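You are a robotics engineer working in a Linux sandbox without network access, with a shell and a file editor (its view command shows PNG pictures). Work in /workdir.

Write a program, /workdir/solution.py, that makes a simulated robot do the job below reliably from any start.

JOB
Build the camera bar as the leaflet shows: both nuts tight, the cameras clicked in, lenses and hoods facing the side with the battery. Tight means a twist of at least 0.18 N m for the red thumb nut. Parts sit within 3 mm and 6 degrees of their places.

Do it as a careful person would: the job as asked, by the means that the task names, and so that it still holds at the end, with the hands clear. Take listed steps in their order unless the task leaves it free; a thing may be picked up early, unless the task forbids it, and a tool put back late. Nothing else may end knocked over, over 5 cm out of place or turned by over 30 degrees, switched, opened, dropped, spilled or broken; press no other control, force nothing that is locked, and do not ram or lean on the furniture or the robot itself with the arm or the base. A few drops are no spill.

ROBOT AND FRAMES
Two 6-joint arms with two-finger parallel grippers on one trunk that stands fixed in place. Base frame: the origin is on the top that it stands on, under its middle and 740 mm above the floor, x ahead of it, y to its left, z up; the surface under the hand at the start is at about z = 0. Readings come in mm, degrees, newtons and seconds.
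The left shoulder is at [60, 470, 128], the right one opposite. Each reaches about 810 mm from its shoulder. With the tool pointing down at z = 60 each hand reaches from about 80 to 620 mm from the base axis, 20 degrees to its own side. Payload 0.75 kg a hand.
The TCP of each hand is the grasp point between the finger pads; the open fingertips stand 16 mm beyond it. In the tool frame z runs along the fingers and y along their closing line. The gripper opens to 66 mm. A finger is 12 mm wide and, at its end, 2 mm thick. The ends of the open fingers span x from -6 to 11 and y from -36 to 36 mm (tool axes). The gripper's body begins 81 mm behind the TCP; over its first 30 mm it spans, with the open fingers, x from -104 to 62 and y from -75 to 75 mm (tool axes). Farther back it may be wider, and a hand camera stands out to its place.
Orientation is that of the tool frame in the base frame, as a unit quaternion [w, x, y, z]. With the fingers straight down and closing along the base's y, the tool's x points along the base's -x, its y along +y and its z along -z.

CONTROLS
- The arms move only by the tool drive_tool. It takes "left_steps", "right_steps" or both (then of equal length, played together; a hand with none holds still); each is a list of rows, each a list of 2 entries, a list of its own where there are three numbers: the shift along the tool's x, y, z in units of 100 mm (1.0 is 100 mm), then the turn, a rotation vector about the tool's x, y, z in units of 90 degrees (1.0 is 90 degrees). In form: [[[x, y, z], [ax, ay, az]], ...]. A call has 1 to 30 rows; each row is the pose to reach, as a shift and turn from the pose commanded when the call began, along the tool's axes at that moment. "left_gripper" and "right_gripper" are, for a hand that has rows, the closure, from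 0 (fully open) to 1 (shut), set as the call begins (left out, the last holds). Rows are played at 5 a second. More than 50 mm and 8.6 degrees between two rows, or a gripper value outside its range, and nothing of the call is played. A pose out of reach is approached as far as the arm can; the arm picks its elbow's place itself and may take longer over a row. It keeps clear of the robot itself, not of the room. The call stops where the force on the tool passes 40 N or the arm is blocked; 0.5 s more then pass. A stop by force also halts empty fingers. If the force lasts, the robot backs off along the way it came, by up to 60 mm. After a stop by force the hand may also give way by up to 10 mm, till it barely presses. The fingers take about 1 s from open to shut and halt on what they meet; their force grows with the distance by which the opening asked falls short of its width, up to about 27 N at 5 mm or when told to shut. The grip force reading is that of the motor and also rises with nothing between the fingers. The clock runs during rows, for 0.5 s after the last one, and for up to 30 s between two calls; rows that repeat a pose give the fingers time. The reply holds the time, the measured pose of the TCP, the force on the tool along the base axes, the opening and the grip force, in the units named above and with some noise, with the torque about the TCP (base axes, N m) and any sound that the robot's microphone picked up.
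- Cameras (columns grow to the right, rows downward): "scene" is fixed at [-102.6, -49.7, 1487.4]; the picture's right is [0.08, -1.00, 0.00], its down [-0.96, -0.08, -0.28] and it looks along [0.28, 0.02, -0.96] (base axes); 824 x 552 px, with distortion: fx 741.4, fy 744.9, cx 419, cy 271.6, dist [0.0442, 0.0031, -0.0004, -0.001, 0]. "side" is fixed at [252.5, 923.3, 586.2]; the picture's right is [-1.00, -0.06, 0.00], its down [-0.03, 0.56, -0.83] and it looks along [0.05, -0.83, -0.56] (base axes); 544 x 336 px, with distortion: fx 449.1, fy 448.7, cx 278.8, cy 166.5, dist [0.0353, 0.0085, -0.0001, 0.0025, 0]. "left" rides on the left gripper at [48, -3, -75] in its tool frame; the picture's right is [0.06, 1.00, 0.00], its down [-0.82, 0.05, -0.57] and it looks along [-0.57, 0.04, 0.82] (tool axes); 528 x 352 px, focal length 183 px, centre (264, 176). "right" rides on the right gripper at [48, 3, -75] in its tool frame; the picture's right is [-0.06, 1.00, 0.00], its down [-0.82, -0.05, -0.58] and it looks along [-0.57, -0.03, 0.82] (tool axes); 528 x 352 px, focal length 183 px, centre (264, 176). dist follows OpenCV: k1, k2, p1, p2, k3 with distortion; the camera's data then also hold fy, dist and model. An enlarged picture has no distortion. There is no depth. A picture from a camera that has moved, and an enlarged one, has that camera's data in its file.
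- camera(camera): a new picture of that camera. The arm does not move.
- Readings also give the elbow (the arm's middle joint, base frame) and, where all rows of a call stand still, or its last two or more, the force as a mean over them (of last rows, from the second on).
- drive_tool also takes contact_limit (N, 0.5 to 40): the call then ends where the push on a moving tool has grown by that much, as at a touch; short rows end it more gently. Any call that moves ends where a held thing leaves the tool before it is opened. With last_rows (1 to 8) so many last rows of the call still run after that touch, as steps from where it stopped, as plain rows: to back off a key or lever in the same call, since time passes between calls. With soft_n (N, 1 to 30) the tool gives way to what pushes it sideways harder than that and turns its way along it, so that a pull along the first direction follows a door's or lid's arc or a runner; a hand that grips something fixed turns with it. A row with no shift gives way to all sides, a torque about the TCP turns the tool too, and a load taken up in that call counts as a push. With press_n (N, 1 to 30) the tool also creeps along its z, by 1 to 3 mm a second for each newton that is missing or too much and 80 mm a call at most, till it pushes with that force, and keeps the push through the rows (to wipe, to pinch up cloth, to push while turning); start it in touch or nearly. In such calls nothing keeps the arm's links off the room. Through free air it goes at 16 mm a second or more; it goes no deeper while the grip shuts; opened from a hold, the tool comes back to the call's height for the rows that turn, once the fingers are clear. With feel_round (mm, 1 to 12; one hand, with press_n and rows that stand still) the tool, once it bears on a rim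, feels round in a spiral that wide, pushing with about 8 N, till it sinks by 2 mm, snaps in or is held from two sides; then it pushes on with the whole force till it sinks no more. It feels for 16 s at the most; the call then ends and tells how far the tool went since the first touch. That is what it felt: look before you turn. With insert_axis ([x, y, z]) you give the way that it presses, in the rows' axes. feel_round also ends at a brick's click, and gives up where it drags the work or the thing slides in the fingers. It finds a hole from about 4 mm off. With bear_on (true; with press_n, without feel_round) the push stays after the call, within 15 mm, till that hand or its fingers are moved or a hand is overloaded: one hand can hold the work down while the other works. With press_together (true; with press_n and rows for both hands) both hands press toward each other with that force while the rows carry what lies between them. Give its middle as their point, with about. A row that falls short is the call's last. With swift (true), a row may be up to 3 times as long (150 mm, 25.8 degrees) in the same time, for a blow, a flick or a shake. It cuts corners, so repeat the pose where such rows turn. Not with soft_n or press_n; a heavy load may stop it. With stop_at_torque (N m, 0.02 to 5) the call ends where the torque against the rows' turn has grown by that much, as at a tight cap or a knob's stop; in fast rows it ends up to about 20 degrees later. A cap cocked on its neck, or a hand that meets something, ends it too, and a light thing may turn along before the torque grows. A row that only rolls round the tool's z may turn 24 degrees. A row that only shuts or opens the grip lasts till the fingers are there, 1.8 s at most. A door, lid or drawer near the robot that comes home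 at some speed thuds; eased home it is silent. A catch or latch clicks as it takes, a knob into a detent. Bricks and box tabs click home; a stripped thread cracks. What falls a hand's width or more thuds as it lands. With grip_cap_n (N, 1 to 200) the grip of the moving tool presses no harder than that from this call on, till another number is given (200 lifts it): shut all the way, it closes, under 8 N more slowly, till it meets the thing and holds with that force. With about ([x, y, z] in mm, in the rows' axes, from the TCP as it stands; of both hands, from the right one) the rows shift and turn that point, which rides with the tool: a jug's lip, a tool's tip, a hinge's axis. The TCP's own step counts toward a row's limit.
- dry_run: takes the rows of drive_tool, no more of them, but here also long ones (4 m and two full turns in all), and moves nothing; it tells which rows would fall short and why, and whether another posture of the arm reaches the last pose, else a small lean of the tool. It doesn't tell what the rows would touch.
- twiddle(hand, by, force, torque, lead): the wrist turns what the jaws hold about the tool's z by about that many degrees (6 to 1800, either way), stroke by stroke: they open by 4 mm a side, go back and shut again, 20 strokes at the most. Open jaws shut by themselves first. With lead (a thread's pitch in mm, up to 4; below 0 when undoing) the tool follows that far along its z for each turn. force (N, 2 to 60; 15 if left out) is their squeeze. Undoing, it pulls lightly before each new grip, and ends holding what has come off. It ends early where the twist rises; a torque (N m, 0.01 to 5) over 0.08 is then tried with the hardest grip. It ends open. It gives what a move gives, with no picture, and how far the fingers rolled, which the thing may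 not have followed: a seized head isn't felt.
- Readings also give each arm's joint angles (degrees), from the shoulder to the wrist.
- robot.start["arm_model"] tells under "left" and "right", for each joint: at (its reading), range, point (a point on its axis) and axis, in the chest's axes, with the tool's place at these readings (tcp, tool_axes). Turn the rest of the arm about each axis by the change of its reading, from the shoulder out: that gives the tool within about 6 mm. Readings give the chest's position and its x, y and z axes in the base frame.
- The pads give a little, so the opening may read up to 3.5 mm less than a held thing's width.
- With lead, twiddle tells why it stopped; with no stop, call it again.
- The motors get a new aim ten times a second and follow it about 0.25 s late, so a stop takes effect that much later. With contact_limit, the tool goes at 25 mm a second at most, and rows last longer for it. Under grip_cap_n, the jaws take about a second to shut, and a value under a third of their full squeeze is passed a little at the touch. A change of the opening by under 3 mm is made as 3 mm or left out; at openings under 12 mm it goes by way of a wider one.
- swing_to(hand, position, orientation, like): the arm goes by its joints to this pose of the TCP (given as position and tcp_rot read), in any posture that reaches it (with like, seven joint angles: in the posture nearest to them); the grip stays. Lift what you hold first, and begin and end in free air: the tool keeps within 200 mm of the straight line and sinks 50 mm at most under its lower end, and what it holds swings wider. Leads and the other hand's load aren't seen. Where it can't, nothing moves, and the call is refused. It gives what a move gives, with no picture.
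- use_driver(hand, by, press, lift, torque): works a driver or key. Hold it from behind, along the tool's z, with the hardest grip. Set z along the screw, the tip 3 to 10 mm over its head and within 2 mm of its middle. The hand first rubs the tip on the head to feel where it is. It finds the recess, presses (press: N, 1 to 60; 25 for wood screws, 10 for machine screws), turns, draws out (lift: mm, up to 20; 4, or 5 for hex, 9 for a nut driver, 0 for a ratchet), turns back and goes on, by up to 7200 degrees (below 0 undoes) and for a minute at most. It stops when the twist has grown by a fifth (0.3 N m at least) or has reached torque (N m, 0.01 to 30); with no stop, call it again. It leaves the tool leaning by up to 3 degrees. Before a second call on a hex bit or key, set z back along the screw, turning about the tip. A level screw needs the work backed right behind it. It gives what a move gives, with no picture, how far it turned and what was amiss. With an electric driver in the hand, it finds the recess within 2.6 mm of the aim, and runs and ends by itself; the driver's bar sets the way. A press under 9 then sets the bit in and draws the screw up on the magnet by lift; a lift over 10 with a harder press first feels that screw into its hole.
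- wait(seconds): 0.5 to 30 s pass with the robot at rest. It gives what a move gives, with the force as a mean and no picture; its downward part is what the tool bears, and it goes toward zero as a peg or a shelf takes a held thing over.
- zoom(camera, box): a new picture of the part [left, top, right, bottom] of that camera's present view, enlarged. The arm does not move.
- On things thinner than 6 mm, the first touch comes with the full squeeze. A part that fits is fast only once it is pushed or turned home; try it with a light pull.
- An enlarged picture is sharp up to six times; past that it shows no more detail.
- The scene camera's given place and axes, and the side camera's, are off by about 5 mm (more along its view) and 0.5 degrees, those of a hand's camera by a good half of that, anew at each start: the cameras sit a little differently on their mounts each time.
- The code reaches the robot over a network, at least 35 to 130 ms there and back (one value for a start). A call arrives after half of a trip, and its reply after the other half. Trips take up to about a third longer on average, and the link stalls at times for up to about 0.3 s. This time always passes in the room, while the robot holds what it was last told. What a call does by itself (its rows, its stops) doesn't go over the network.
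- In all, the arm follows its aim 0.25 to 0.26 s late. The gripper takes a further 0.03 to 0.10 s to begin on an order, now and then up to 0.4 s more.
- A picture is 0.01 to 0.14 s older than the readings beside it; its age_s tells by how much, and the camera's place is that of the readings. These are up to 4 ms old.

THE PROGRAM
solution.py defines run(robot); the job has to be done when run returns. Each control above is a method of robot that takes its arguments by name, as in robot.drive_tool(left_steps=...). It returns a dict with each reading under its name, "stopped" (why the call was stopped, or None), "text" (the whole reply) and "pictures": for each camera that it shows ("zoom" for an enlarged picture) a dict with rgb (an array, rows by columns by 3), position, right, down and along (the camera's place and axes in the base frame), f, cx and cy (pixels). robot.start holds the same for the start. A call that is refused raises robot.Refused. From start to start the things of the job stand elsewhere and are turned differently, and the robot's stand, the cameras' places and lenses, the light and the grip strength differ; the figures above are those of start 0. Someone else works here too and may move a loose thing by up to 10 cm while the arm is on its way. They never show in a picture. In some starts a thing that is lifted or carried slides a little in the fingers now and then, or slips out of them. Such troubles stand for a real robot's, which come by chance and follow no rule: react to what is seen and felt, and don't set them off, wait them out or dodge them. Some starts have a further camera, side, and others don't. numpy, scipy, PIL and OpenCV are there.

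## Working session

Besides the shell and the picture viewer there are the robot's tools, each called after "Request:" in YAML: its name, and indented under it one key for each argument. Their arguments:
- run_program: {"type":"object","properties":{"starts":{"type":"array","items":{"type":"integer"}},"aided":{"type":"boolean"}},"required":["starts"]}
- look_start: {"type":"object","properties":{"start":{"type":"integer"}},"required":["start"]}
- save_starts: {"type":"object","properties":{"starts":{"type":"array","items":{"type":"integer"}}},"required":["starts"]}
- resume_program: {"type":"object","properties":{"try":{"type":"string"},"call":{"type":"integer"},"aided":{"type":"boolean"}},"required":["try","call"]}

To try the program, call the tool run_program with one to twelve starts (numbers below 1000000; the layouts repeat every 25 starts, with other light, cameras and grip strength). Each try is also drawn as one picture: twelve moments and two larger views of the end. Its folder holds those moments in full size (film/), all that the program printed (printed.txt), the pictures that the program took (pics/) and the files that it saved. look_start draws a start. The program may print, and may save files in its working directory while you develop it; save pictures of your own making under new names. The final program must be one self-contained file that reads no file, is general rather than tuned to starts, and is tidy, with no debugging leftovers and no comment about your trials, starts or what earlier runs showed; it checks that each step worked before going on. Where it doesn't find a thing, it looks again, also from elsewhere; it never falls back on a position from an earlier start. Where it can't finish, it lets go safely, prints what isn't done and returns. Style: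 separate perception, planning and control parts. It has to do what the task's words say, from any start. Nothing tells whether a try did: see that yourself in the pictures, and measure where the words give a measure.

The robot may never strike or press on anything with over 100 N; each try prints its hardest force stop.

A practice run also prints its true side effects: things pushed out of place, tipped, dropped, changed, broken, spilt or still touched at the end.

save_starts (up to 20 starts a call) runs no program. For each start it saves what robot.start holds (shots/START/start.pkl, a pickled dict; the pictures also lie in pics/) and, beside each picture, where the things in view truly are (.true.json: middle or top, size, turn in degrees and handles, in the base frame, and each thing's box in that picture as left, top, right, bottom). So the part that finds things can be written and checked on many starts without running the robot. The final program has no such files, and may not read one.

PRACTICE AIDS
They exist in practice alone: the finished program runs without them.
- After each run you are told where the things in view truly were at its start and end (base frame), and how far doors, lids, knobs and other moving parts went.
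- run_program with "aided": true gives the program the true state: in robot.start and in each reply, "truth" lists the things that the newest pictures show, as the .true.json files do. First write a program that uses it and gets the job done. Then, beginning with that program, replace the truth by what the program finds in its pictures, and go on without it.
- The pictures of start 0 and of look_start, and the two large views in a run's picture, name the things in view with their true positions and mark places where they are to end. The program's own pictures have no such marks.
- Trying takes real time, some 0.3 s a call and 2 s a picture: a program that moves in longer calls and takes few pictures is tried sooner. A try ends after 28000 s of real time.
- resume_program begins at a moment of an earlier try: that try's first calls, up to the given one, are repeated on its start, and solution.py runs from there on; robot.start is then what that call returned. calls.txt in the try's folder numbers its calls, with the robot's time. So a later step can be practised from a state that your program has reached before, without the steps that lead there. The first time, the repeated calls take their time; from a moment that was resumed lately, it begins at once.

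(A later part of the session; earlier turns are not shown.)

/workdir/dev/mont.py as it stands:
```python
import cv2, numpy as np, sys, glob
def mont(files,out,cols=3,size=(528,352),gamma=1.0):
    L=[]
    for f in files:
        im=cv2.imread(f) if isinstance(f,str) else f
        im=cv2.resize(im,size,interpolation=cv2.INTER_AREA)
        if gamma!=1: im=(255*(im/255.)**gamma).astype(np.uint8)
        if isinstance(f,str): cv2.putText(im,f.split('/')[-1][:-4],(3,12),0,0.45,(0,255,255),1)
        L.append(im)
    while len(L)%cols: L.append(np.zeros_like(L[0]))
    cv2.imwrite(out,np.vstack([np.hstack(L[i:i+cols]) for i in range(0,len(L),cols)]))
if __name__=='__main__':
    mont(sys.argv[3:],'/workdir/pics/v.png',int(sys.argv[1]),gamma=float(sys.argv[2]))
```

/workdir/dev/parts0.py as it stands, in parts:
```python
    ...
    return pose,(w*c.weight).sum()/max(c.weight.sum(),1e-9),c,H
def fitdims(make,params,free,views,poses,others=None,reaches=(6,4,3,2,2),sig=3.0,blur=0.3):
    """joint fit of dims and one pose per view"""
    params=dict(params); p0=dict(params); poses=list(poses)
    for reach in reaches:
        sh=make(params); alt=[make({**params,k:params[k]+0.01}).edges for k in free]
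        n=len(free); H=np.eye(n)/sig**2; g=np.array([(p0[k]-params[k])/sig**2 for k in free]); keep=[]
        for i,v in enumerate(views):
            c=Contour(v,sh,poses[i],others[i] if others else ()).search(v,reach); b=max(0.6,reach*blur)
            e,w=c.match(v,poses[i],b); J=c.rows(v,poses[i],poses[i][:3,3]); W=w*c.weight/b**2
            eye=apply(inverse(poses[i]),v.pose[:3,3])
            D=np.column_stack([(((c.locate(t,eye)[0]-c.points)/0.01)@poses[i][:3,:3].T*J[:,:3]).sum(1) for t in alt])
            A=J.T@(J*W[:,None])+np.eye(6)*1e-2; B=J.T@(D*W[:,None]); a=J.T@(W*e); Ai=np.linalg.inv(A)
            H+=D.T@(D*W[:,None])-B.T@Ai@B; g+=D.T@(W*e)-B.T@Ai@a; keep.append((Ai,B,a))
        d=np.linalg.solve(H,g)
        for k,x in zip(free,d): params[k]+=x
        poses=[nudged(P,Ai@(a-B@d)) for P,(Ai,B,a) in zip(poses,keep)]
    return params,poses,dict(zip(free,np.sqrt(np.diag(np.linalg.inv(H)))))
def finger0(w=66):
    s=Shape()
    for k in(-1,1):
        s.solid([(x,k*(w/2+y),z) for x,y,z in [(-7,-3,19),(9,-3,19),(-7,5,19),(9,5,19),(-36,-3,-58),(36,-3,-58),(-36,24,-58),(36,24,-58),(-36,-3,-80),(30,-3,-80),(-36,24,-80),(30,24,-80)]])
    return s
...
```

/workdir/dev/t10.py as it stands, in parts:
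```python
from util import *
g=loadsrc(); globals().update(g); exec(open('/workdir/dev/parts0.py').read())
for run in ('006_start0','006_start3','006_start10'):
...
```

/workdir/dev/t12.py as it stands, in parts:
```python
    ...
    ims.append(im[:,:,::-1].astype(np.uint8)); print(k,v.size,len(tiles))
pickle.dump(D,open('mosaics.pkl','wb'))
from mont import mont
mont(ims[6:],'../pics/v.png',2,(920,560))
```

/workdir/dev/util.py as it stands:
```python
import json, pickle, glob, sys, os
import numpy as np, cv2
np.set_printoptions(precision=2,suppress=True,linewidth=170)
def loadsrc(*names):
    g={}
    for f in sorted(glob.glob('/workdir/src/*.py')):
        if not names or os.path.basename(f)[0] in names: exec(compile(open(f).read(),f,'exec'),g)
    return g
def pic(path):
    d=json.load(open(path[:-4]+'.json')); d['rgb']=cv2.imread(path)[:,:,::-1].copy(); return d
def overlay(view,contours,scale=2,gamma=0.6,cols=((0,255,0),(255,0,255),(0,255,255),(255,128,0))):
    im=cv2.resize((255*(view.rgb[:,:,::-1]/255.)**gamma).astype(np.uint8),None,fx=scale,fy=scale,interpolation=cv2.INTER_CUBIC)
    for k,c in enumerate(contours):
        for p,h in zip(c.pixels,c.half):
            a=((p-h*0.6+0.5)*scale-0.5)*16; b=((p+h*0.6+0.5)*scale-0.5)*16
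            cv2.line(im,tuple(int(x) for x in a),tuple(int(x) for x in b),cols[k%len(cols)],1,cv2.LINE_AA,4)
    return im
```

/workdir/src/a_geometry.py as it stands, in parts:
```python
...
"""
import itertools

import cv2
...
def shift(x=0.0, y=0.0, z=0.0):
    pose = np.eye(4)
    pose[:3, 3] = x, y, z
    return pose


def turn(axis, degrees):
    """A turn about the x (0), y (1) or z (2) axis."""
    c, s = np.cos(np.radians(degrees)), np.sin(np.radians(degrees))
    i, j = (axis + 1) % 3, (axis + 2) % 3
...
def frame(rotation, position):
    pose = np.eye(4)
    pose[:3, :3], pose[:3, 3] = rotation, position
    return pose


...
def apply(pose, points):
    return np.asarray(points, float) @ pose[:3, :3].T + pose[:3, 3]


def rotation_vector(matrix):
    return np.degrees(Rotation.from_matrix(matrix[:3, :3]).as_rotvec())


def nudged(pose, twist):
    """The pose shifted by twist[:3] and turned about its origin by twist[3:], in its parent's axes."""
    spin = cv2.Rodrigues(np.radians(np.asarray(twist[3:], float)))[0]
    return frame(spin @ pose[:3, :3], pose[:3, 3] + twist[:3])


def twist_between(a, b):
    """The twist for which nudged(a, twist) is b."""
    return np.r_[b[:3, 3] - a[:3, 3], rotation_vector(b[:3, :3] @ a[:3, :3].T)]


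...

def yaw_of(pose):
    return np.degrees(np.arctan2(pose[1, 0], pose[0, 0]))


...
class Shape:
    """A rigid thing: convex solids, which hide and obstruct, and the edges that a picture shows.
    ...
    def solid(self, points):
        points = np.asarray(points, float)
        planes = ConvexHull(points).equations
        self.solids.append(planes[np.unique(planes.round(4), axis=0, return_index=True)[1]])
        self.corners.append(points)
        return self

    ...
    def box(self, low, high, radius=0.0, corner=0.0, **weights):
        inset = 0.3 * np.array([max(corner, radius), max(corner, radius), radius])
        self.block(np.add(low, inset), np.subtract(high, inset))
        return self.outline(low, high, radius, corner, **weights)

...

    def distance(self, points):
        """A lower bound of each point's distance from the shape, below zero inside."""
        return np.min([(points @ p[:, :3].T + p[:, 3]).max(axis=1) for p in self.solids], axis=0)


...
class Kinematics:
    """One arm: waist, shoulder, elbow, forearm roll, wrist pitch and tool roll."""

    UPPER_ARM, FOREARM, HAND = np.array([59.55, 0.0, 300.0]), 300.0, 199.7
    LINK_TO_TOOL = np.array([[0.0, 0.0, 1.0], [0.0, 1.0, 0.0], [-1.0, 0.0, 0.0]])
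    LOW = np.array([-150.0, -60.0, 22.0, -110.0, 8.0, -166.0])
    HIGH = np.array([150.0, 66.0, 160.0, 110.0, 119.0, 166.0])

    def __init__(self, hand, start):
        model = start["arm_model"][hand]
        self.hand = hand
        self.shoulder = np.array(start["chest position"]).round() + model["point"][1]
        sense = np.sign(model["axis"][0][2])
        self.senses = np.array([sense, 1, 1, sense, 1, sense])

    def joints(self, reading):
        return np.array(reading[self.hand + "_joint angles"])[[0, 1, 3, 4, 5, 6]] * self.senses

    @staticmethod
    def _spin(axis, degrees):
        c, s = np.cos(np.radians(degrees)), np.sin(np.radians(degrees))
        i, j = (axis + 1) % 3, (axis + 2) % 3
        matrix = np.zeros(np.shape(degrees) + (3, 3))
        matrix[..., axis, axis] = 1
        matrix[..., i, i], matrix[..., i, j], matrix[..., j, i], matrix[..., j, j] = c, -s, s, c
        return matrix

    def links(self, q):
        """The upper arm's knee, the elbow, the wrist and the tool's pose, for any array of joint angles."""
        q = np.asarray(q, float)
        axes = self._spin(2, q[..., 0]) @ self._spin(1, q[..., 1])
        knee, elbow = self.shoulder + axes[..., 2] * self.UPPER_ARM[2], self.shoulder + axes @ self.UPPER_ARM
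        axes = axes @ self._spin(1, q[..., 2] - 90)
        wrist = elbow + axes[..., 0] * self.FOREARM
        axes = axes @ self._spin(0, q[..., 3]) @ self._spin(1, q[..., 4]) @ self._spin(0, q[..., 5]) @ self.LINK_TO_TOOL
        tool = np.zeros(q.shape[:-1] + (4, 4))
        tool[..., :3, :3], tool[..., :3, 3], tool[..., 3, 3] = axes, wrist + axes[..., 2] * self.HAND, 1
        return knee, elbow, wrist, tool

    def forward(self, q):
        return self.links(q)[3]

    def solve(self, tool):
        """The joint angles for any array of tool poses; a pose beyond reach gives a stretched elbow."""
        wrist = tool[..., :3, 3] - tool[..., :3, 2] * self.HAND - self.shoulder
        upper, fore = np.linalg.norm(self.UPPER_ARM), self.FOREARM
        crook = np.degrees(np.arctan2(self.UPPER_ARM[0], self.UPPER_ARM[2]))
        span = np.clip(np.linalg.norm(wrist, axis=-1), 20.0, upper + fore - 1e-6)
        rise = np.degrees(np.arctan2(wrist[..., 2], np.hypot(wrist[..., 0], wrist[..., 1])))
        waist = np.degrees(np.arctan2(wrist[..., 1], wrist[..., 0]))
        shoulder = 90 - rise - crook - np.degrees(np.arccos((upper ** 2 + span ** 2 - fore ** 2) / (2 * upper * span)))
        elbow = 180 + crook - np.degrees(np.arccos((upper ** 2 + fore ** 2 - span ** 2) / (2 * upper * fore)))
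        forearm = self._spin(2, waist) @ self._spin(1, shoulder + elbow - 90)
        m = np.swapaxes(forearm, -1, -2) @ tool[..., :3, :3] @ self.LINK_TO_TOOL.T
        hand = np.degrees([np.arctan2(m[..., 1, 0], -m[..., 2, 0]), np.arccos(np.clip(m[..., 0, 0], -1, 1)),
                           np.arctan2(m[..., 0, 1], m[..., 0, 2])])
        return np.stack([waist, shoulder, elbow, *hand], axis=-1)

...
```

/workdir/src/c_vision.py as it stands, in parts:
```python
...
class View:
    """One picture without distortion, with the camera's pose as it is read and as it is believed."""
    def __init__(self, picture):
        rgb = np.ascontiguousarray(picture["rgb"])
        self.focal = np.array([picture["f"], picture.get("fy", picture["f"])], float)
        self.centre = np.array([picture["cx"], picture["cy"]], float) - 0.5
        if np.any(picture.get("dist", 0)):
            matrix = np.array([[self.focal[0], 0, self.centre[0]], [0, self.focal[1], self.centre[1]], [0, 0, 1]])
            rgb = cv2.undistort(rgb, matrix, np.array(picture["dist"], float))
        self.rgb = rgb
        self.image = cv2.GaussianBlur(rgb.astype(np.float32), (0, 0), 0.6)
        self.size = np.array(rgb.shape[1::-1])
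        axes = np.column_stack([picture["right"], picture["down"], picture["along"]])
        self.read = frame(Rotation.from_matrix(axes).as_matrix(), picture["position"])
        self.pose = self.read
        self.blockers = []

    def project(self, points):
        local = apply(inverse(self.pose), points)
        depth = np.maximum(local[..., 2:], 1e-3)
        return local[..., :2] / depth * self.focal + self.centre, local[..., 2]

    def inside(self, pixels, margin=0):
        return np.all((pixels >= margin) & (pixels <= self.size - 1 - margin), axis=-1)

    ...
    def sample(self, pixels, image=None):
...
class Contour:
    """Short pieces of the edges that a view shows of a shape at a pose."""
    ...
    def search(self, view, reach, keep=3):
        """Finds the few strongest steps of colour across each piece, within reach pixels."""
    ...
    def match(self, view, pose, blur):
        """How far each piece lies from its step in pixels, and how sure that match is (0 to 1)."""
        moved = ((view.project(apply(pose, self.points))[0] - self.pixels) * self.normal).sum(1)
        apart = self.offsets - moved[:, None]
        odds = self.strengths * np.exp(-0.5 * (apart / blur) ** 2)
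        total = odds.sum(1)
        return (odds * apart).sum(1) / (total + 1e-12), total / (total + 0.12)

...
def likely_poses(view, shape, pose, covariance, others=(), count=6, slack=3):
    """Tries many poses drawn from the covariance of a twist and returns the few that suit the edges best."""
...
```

View /workdir/pics/v.png

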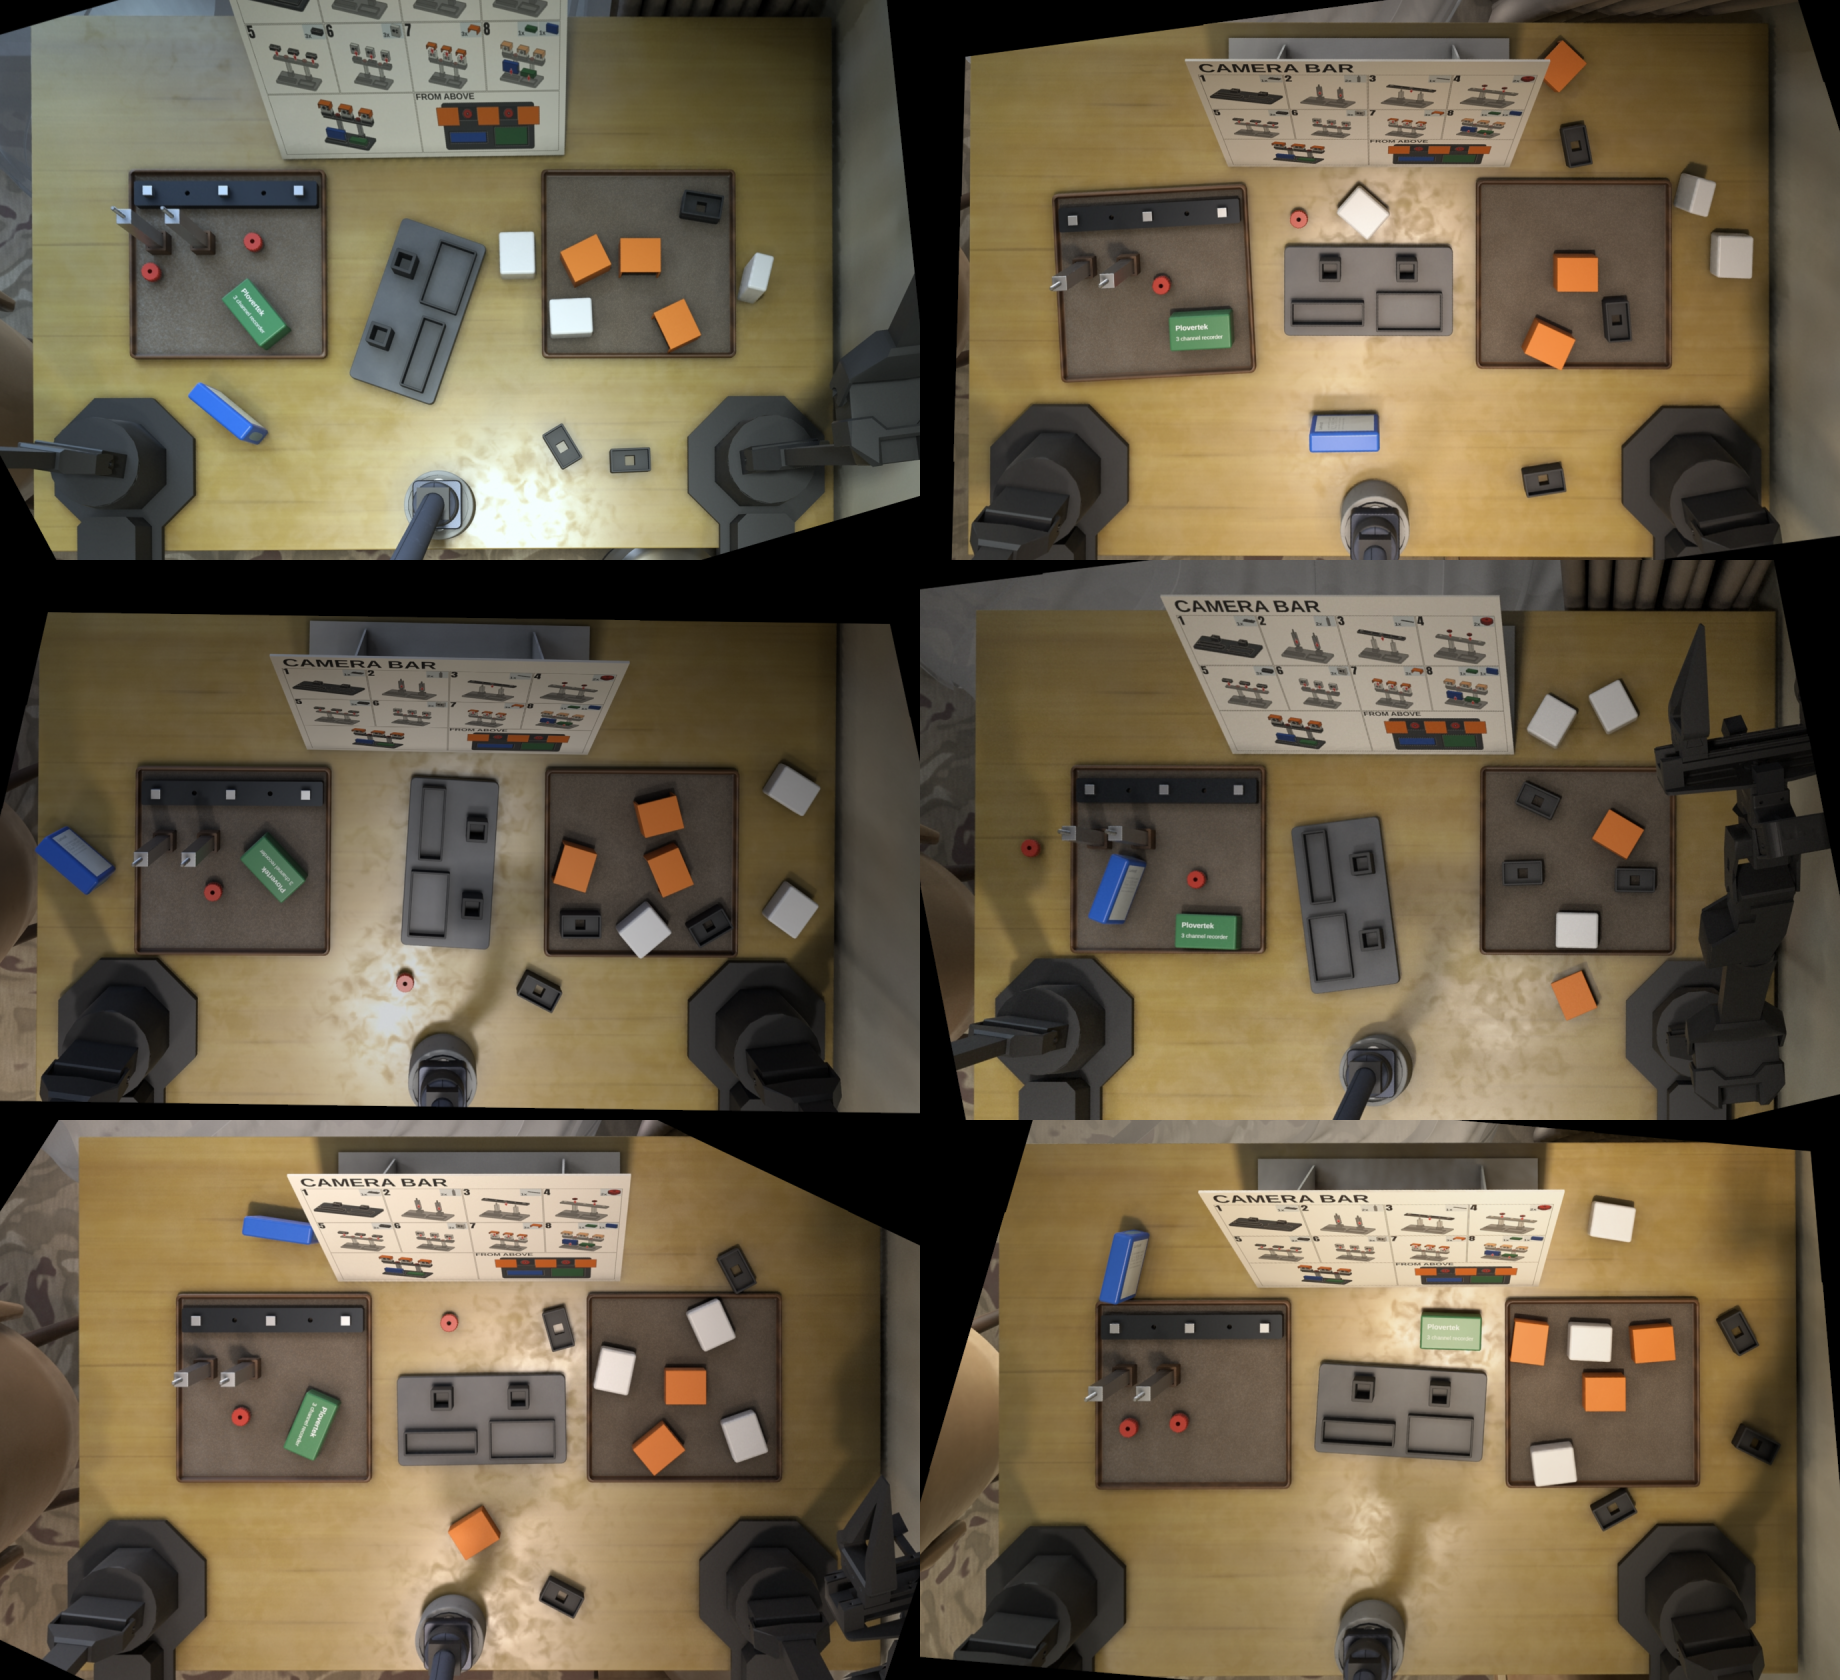

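```bash
cd /workdir && python3 - <<'E'
import re
s=open('src/a_geometry.py').read()
s=s.replace("import itertools\n","import copy\nimport itertools\n")
s=s.replace('''    def distance(self, points):
        """A lower bound of each point's distance from the shape, below zero inside."""
        return np.min([(points @ p[:, :3].T + p[:, 3]).max(axis=1) for p in self.solids], axis=0)
''','''
class Boxes:
    """Oriented boxes that stand for a body in tests for collisions; the poses may have leading axes."""

    def __init__(self, poses, halves):
        self.poses, self.halves = poses, halves

    @classmethod
    def between(cls, *spans, margin=0.0):
        """Boxes from (low corner, high corner) pairs, grown by the margin."""
        spans = np.array(spans, float)
        return cls(np.array([shift(*middle) for middle in spans.mean(axis=1)]),
                   np.abs(spans[:, 1] - spans[:, 0]) / 2 + margin)

    @classmethod
    def join(cls, *groups):
        return cls(np.concatenate([g.poses for g in groups], axis=-3), np.concatenate([g.halves for g in groups]))

    def at(self, pose):
        return Boxes(pose[..., None, :, :] @ self.poses, self.halves)

    def grown(self, margin):
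        return Boxes(self.poses, self.halves + margin)

    def shape(self):
        shape, signs = Shape(), np.array(list(itertools.product((-1, 1), repeat=3)))
        for pose, half in zip(self.poses, self.halves):
            shape.solid(apply(pose, signs * half))
        return shape

    def clearance(self, fixed, enough=30.0):
        """For each placing of these boxes, a lower bound of their distance from the fixed ones, up to enough."""
        poses = self.poses.reshape((-1,) + self.poses.shape[-3:])
        result = np.full(len(poses), enough)
        reach = np.einsum("nkij,kj->nki", np.abs(poses[..., :3, :3]), self.halves) + enough
        low, high = poses[..., :3, 3] - reach, poses[..., :3, 3] + reach
        for pose, half in zip(fixed.poses, fixed.halves):
            extent = np.abs(pose[:3, :3]) @ half
            n, k = np.nonzero(((low < pose[:3, 3] + extent) & (high > pose[:3, 3] - extent)).all(axis=-1))
            if len(n):
                np.minimum.at(result, n, self._apart(inverse(pose) @ poses[n, k], half, self.halves[k]))
        return result.reshape(self.poses.shape[:-3])

    @staticmethod
    def _apart(poses, a, b):
        """The widest gap along any separating axis between an unturned box a and boxes b at the poses."""
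        r, t = poses[:, :3, :3], poses[:, :3, 3]
        size = np.abs(r)
        faces = np.maximum(np.abs(t) - a - np.einsum("nij,nj->ni", size, b),
                           np.abs(np.einsum("nij,ni->nj", r, t)) - b - a @ size)
        i, j = [1, 2, 0], [2, 0, 1]
        edges = (np.abs(t[:, j, None] * r[:, i] - t[:, i, None] * r[:, j])
                 - a[i, None] * size[:, j] - a[j, None] * size[:, i]
                 - b[:, None, i] * size[:, :, j] - b[:, None, j] * size[:, :, i])
        edges = np.where(size < 0.999, edges / np.sqrt(np.maximum(1 - r ** 2, 1e-6)), -np.inf)
        return np.maximum(faces.max(axis=1), edges.max(axis=(1, 2)))
''')
old=s[s.index("    def links(self, q):"):s.index("    def solve(self, tool):")]
new='''    def links(self, q):
        """The poses of the upper arm, the forearm and the tool, for any array of joint angles."""
        q = np.asarray(q, float)
        upper = self._spin(2, q[..., 0]) @ self._spin(1, q[..., 1])
        fore = upper @ self._spin(1, q[..., 2] - 90)
        tool = fore @ self._spin(0, q[..., 3]) @ self._spin(1, q[..., 4]) @ self._spin(0, q[..., 5]) @ self.LINK_TO_TOOL
        elbow = self.shoulder + upper @ self.UPPER_ARM
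        tcp = elbow + fore[..., 0] * self.FOREARM + tool[..., 2] * self.HAND
        return frame(upper, self.shoulder), frame(fore, elbow), frame(tool, tcp)

    def forward(self, q):
        return self.links(q)[2]

    def body(self, q, in_hand):
        """The boxes of the arm, with those that ride on the tool."""
        upper, fore, tool = self.links(q)
        return Boxes.join(self.UPPER_BOXES.at(upper), self.FORE_BOXES.at(fore), in_hand.at(tool))

    def base(self):
        return self.BASE_BOXES.at(shift(*self.shoulder[:2]))

'''
s=s.replace(old,new)
s=s.replace('''    HIGH = np.array([150.0, 66.0, 160.0, 110.0, 119.0, 166.0])
''','''    HIGH = np.array([150.0, 66.0, 160.0, 110.0, 119.0, 166.0])
    UPPER_BOXES = Boxes.between(((-35, -58, 70), (35, 58, 260)), ((-35, -58, 260), (90, 58, 335)))
    FORE_BOXES = Boxes.between(((-35, -58, -35), (110, 58, 35)), ((110, -42, -42), (335, 42, 42)))
    BASE_BOXES = Boxes.join(Boxes.between(((-105, -44, 0), (105, 44, 24)), ((-70, -30, 0), (70, 30, 165))).at(turn(2, 0)),
                            *(Boxes.between(((-105, -44, 0), (105, 44, 24)), ((-70, -30, 0), (70, 30, 165)))
                              .at(turn(2, angle)) for angle in (45, 90, 135)))
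''')
s=s.replace('''    BASE_BOXES = Boxes.join(Boxes.between(((-105, -44, 0), (105, 44, 24)), ((-70, -30, 0), (70, 30, 165))).at(turn(2, 0)),
                            *(Boxes.between(((-105, -44, 0), (105, 44, 24)), ((-70, -30, 0), (70, 30, 165)))
                              .at(turn(2, angle)) for angle in (45, 90, 135)))
''','''    BASE_BOXES = Boxes.join(*(Boxes.between(((-104, -43, 0), (104, 43, 24)), ((-66, -28, 0), (66, 28, 165)))
                              .at(turn(2, angle)) for angle in (0, 45, 90, 135)))
''')
s=s.replace('''    pose = np.eye(4)
    pose[:3, :3], pose[:3, 3] = rotation, position
    return pose


def inverse(pose):
    return frame(pose[:3, :3].T, -pose[:3, :3].T @ pose[:3, 3])
''','''    pose = np.zeros(np.shape(rotation)[:-2] + (4, 4))
    pose[..., :3, :3], pose[..., :3, 3], pose[..., 3, 3] = rotation, position, 1.0
    return pose


def inverse(pose):
    back = np.swapaxes(pose[..., :3, :3], -1, -2)
    return frame(back, -(back @ pose[..., :3, 3:])[..., 0])
''')
s=s.replace('''def yaw_of(pose):''','''def doubt_in(pose, spreads):
    """The covariance of a twist with these spreads along and about the pose's own axes."""
    axes = np.kron(np.eye(2), pose[:3, :3])
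    return axes @ np.diag(np.square(spreads)) @ axes.T


def yaw_of(pose):''')
open('src/a_geometry.py','w').write(s)

s=open('src/c_vision.py').read()
s=s.replace('''    def project(self, points):''','''    def around(self, point, radius, pixel):
        """The part of the picture within a radius of a point, scaled so that a pixel is that many mm there."""
        middle, depth = self.project(point)
        scale = min(depth / self.focal[0] / pixel, 1.5)
        part, half = copy.copy(self), int(radius * self.focal[0] * scale / depth)
        low = np.maximum(middle * scale - half, 0).round()
        part.size = np.maximum(np.minimum(middle * scale + half, self.size * scale) - low, 8).astype(int)
        part.focal, part.centre = self.focal * scale, self.centre * scale - low
        matrix = np.column_stack([np.eye(2) * scale, -low])
        part.image = cv2.warpAffine(self.image, matrix, tuple(part.size), borderMode=cv2.BORDER_REPLICATE)
        return part

    def silhouette(self, shape, pose, grow=0):
        """The mask of the pixels that a shape covers, grown or shrunk by some pixels."""
        mask = np.zeros(self.size[::-1], np.uint8)
        for corners in shape.corners:
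            pixels, depth = self.project(apply(pose, corners))
            if depth.min() > 5:
                cv2.fillConvexPoly(mask, cv2.convexHull(np.clip(pixels, -2e4, 2e4).round().astype(np.int32)), 1)
        disc = cv2.getStructuringElement(cv2.MORPH_ELLIPSE, (2 * abs(grow) + 1,) * 2)
        return (cv2.dilate if grow > 0 else cv2.erode)(mask, disc) > 0

    def project(self, points):''')
s=s.replace("        self.rgb = rgb\n","")
s=s.replace("        self.pose = self.read\n        self.blockers = []\n","        self.pose, self.blockers, self.camera, self.joints = self.read, [], None, None\n")
s=s.rstrip()+'''


class Fit:
    """The pose near a guess at which a shape's edges lie best on those in some views.

    score is the share of the edges that is found, seen their length in pieces, and information the
    inverse covariance of the pose's twist from the pictures alone.
    """

    def __init__(self, views, shape, guess, doubt, others=(), reaches=(6, 4, 3, 2), start=None):
        self.pose, prior = guess if start is None else start, np.linalg.inv(doubt)
        for reach in reaches:
            contours = [(view, Contour(view, shape, self.pose, others).search(view, reach)) for view in views]
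            for blur in reach * np.array([0.6, 0.45, 0.35, 0.3]):
                self.information, pull = np.eye(6) * 1e-6, -prior @ twist_between(guess, self.pose)
                for view, contour in contours:
                    apart, sure = contour.match(view, self.pose, blur)
                    rows = contour.rows(view, self.pose, self.pose[:3, 3])
                    weighted = rows.T * (sure * contour.weight / blur ** 2)
                    self.information, pull = self.information + weighted @ rows, pull + weighted @ apart
                self.pose = nudged(self.pose, np.linalg.solve(self.information + prior, pull))
        self.seen = sum(contour.weight.sum() for _, contour in contours)
        self.score = sum(c.match(view, self.pose, 0.7)[1] @ c.weight for view, c in contours) / (self.seen + 2.0)
        self.doubt = np.linalg.inv(self.information + prior)

    @classmethod
    def anywhere(cls, view, shape, guess, doubt, others=(), count=6):
        """The best fit within the whole of the doubt, which may be many pixels wide."""
        starts = [guess] + likely_poses(view, shape, guess, doubt, others, count)
        return max((cls([view], shape, guess, doubt, others, (5, 3, 2), start) for start in starts),
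                   key=lambda fit: fit.score)
'''
open('src/c_vision.py','w').write(s)
s=open('dev/util.py').read().replace("view.rgb[:,:,::-1]","view.image[:,:,::-1]"); open('dev/util.py','w').write(s)
E
cd dev && cat > t13.py <<'E'
from data import *
globals().update(loadsrc()); src=open('parts0.py').read(); exec(src[src.index('def fitdims'):src.index('def finger0')])
D=pickle.load(open('mosaics.pkl','rb'))
def leaf(p): return Shape().box((-p['t'],-p['w'],0),(0,p['w'],p['h']),sides=1,bottom=1) if 0 else Shape().box((0,-p['w'],0),(p['t'],p['w'],p['h']),bottom=1)
views=[];poses=[]
for k in (0,26,27,28,29,32,33,34,35,36):
    v=View(D[k][0]); best=None
    for x0 in (470,520):
        G=shift(x0,10,3)@turn(1,35); v2=v.around(np.array([560,0,100.]),420,2.5)
        f=Fit.anywhere(v2,leaf(dict(t=3,w=215,h=280)),G,np.diag([12,15,3,.5,1.5,1.5])**2)
        if best is None or f.score>best.score: best=f
    v2=v.around(np.array([560,0,100.]),420,1.2); f=Fit([v2],leaf(dict(t=3,w=215,h=280)),best.pose,np.diag([12,15,3,.5,1.5,1.5])**2,reaches=(12,8,5,3))
    print(k,round(best.score,2),round(f.score,2),f.pose[:3,3],rotation_vector(f.pose)); views.append(v2); poses.append(f.pose)
from mont import mont
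mont([overlay(v,[Contour(v,leaf(dict(t=3,w=215,h=280)),P)],1,1) for v,P in zip(views,poses)][:6],'../pics/v.png',3,(560,560))
E
python3 t13.py
```

```text
0 0.79 0.76 [526.89   3.94 -10.75] [-0.53 36.9   0.12]
26 0.84 0.74 [466.48  26.21   1.99] [-1.01 33.3  -0.3 ]
27 0.82 0.74 [522.44 -56.22  -2.86] [-1.25 34.1  -0.33]
28 0.84 0.81 [522.11 -52.     2.88] [ 0.42 39.05  0.05]
29 0.83 0.77 [514.51 -41.49   0.4 ] [-1.29 33.78 -0.28]
32 0.83 0.77 [513.25   8.04   0.09] [ 0.34 32.32  0.18]
33 0.82 0.81 [472.09   8.94  -4.09] [ 0.78 32.2  -0.9 ]
34 0.84 0.75 [473.99   3.47   3.01] [-1.21 33.81 -0.93]
35 0.83 0.71 [522.56 -36.77  -0.82] [-0.38 31.96  0.  ]
36 0.82 0.66 [512.35 -35.71  -1.96] [ 0.13 32.18  0.47]
```

View /workdir/pics/v.png

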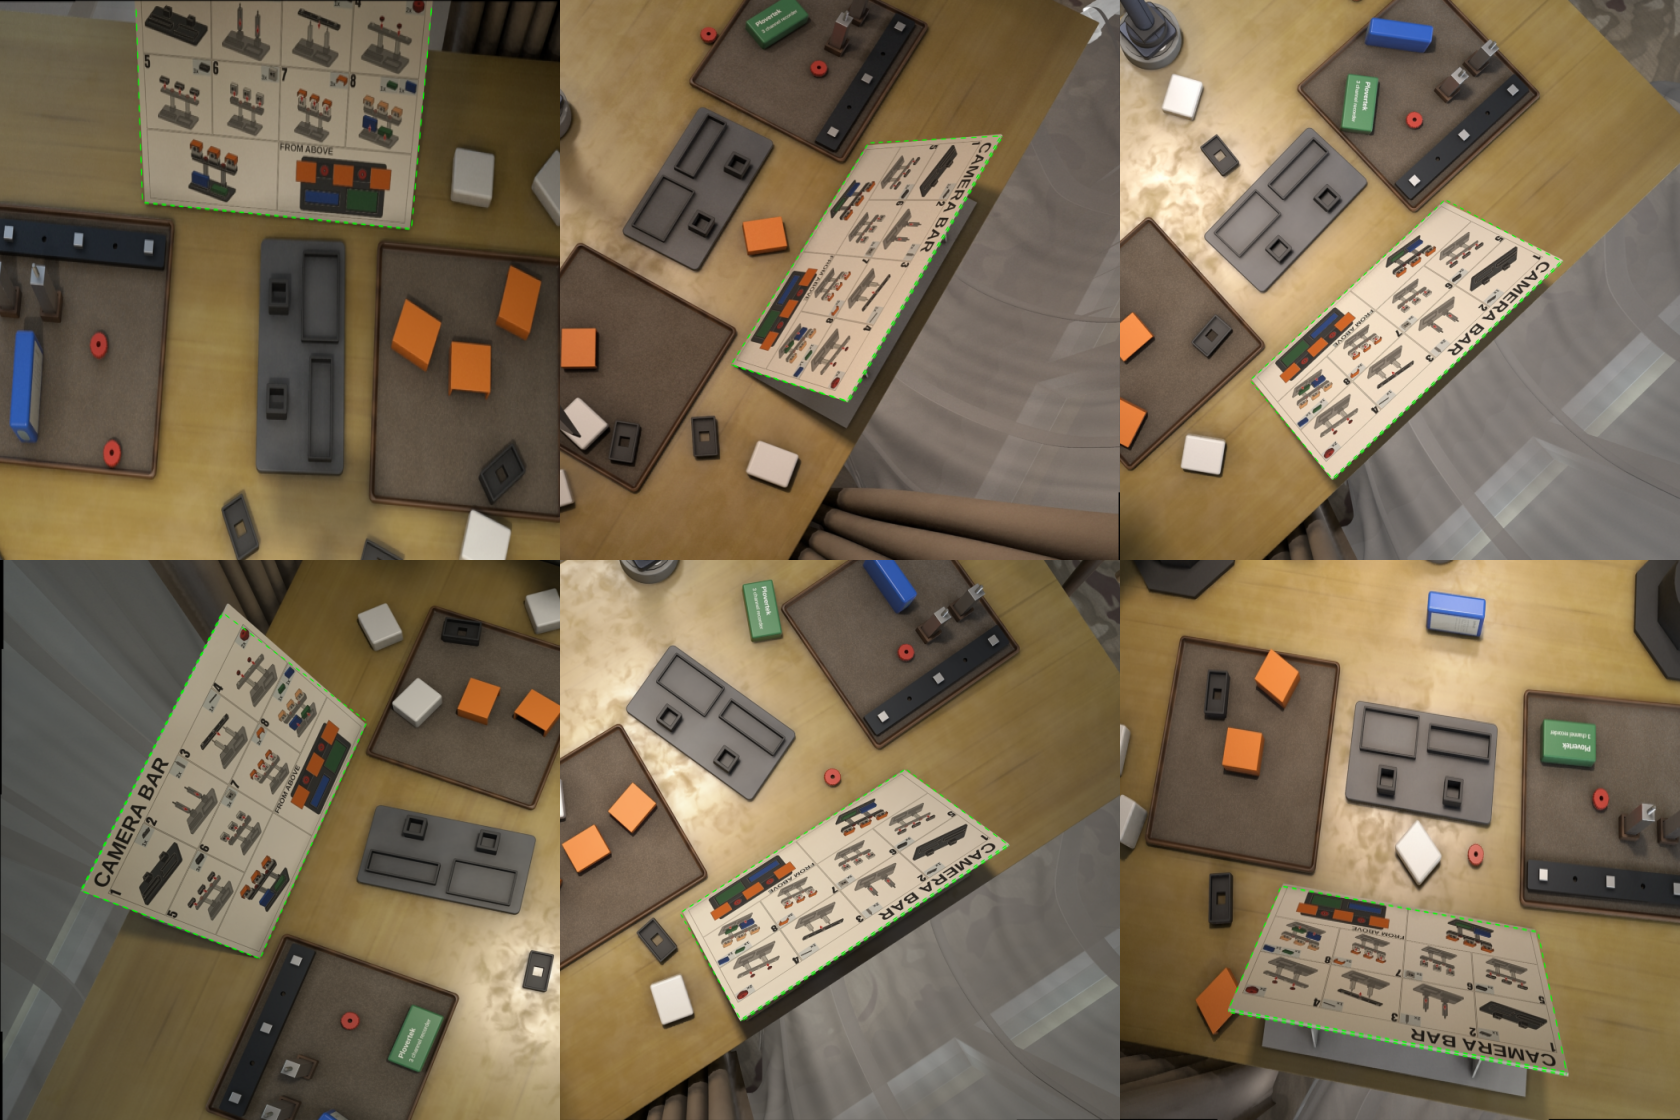

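```bash
cd /workdir/dev && cat > t13.py <<'E'
from data import *
globals().update(loadsrc()); src=open('parts0.py').read(); exec(src[src.index('def fitdims'):src.index('def finger0')])
D=pickle.load(open('mosaics.pkl','rb'))
def leaf(p): return Shape().box((0,-p['w'],0),(p['t'],p['w'],p['h']),bottom=1)
for w,h in ((215,300),(212,297),(210,297)):
  out=[]
  for k in (0,26,28,32,34,35):
    v=View(D[k][0]); G=shift(495,-10,3)@turn(1,35); v2=v.around(np.array([560,0,100.]),420,2.5); dd=np.diag([30,40,3,.5,1.5,1.5])**2; L=leaf(dict(t=3,w=w,h=h))
    b=Fit.anywhere(v2,L,G,dd)
    v2=v.around(np.array([560,0,100.]),420,1.2); f=Fit([v2],L,b.pose,dd,reaches=(12,8,5,3)); out.append((round(f.score,2),round(f.pose[2,3]),round(rotation_vector(f.pose)[1],1)))
  print(w,h,np.array(out).tolist())
# tray: rail gives guess
ims=[]
for k in (0,26,28,32,34,35):
    v=View(D[k][0]); r=[t for t in D[k][1] if t['kind']=='rail'][0]; c=np.array(r['centre'])
    P=np.stack(np.meshgrid(np.arange(50,-290,-.6),np.arange(170,-170,-.6),[8],indexing='ij'),-1)[:,:,0]+[c[0],c[1],0]; ims.append((255*(v.sample(v.project(P)[0])[:,:,::-1]/255)**.7).astype(np.uint8))
from mont import mont
mont(ims[:3],'../pics/v.png',3,(567,567))
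E
python3 t13.py
```

```text
215 300 [[0.76, -11.0, 36.8], [0.77, -15.0, 30.8], [0.8, -5.0, 30.5], [0.79, -15.0, 30.6], [0.81, -15.0, 31.4], [0.74, -15.0, 30.6]]
212 297 [[0.85, -4.0, 32.8], [0.77, 1.0, 30.8], [0.83, 8.0, 29.9], [0.81, 0.0, 30.6], [0.81, 3.0, 31.3], [0.74, 2.0, 30.7]]
210 297 [[0.86, 5.0, 30.9], [0.77, 9.0, 30.5], [0.77, -2.0, 31.3], [0.85, 8.0, 30.4], [0.81, 13.0, 30.8], [0.74, 12.0, 30.4]]
```

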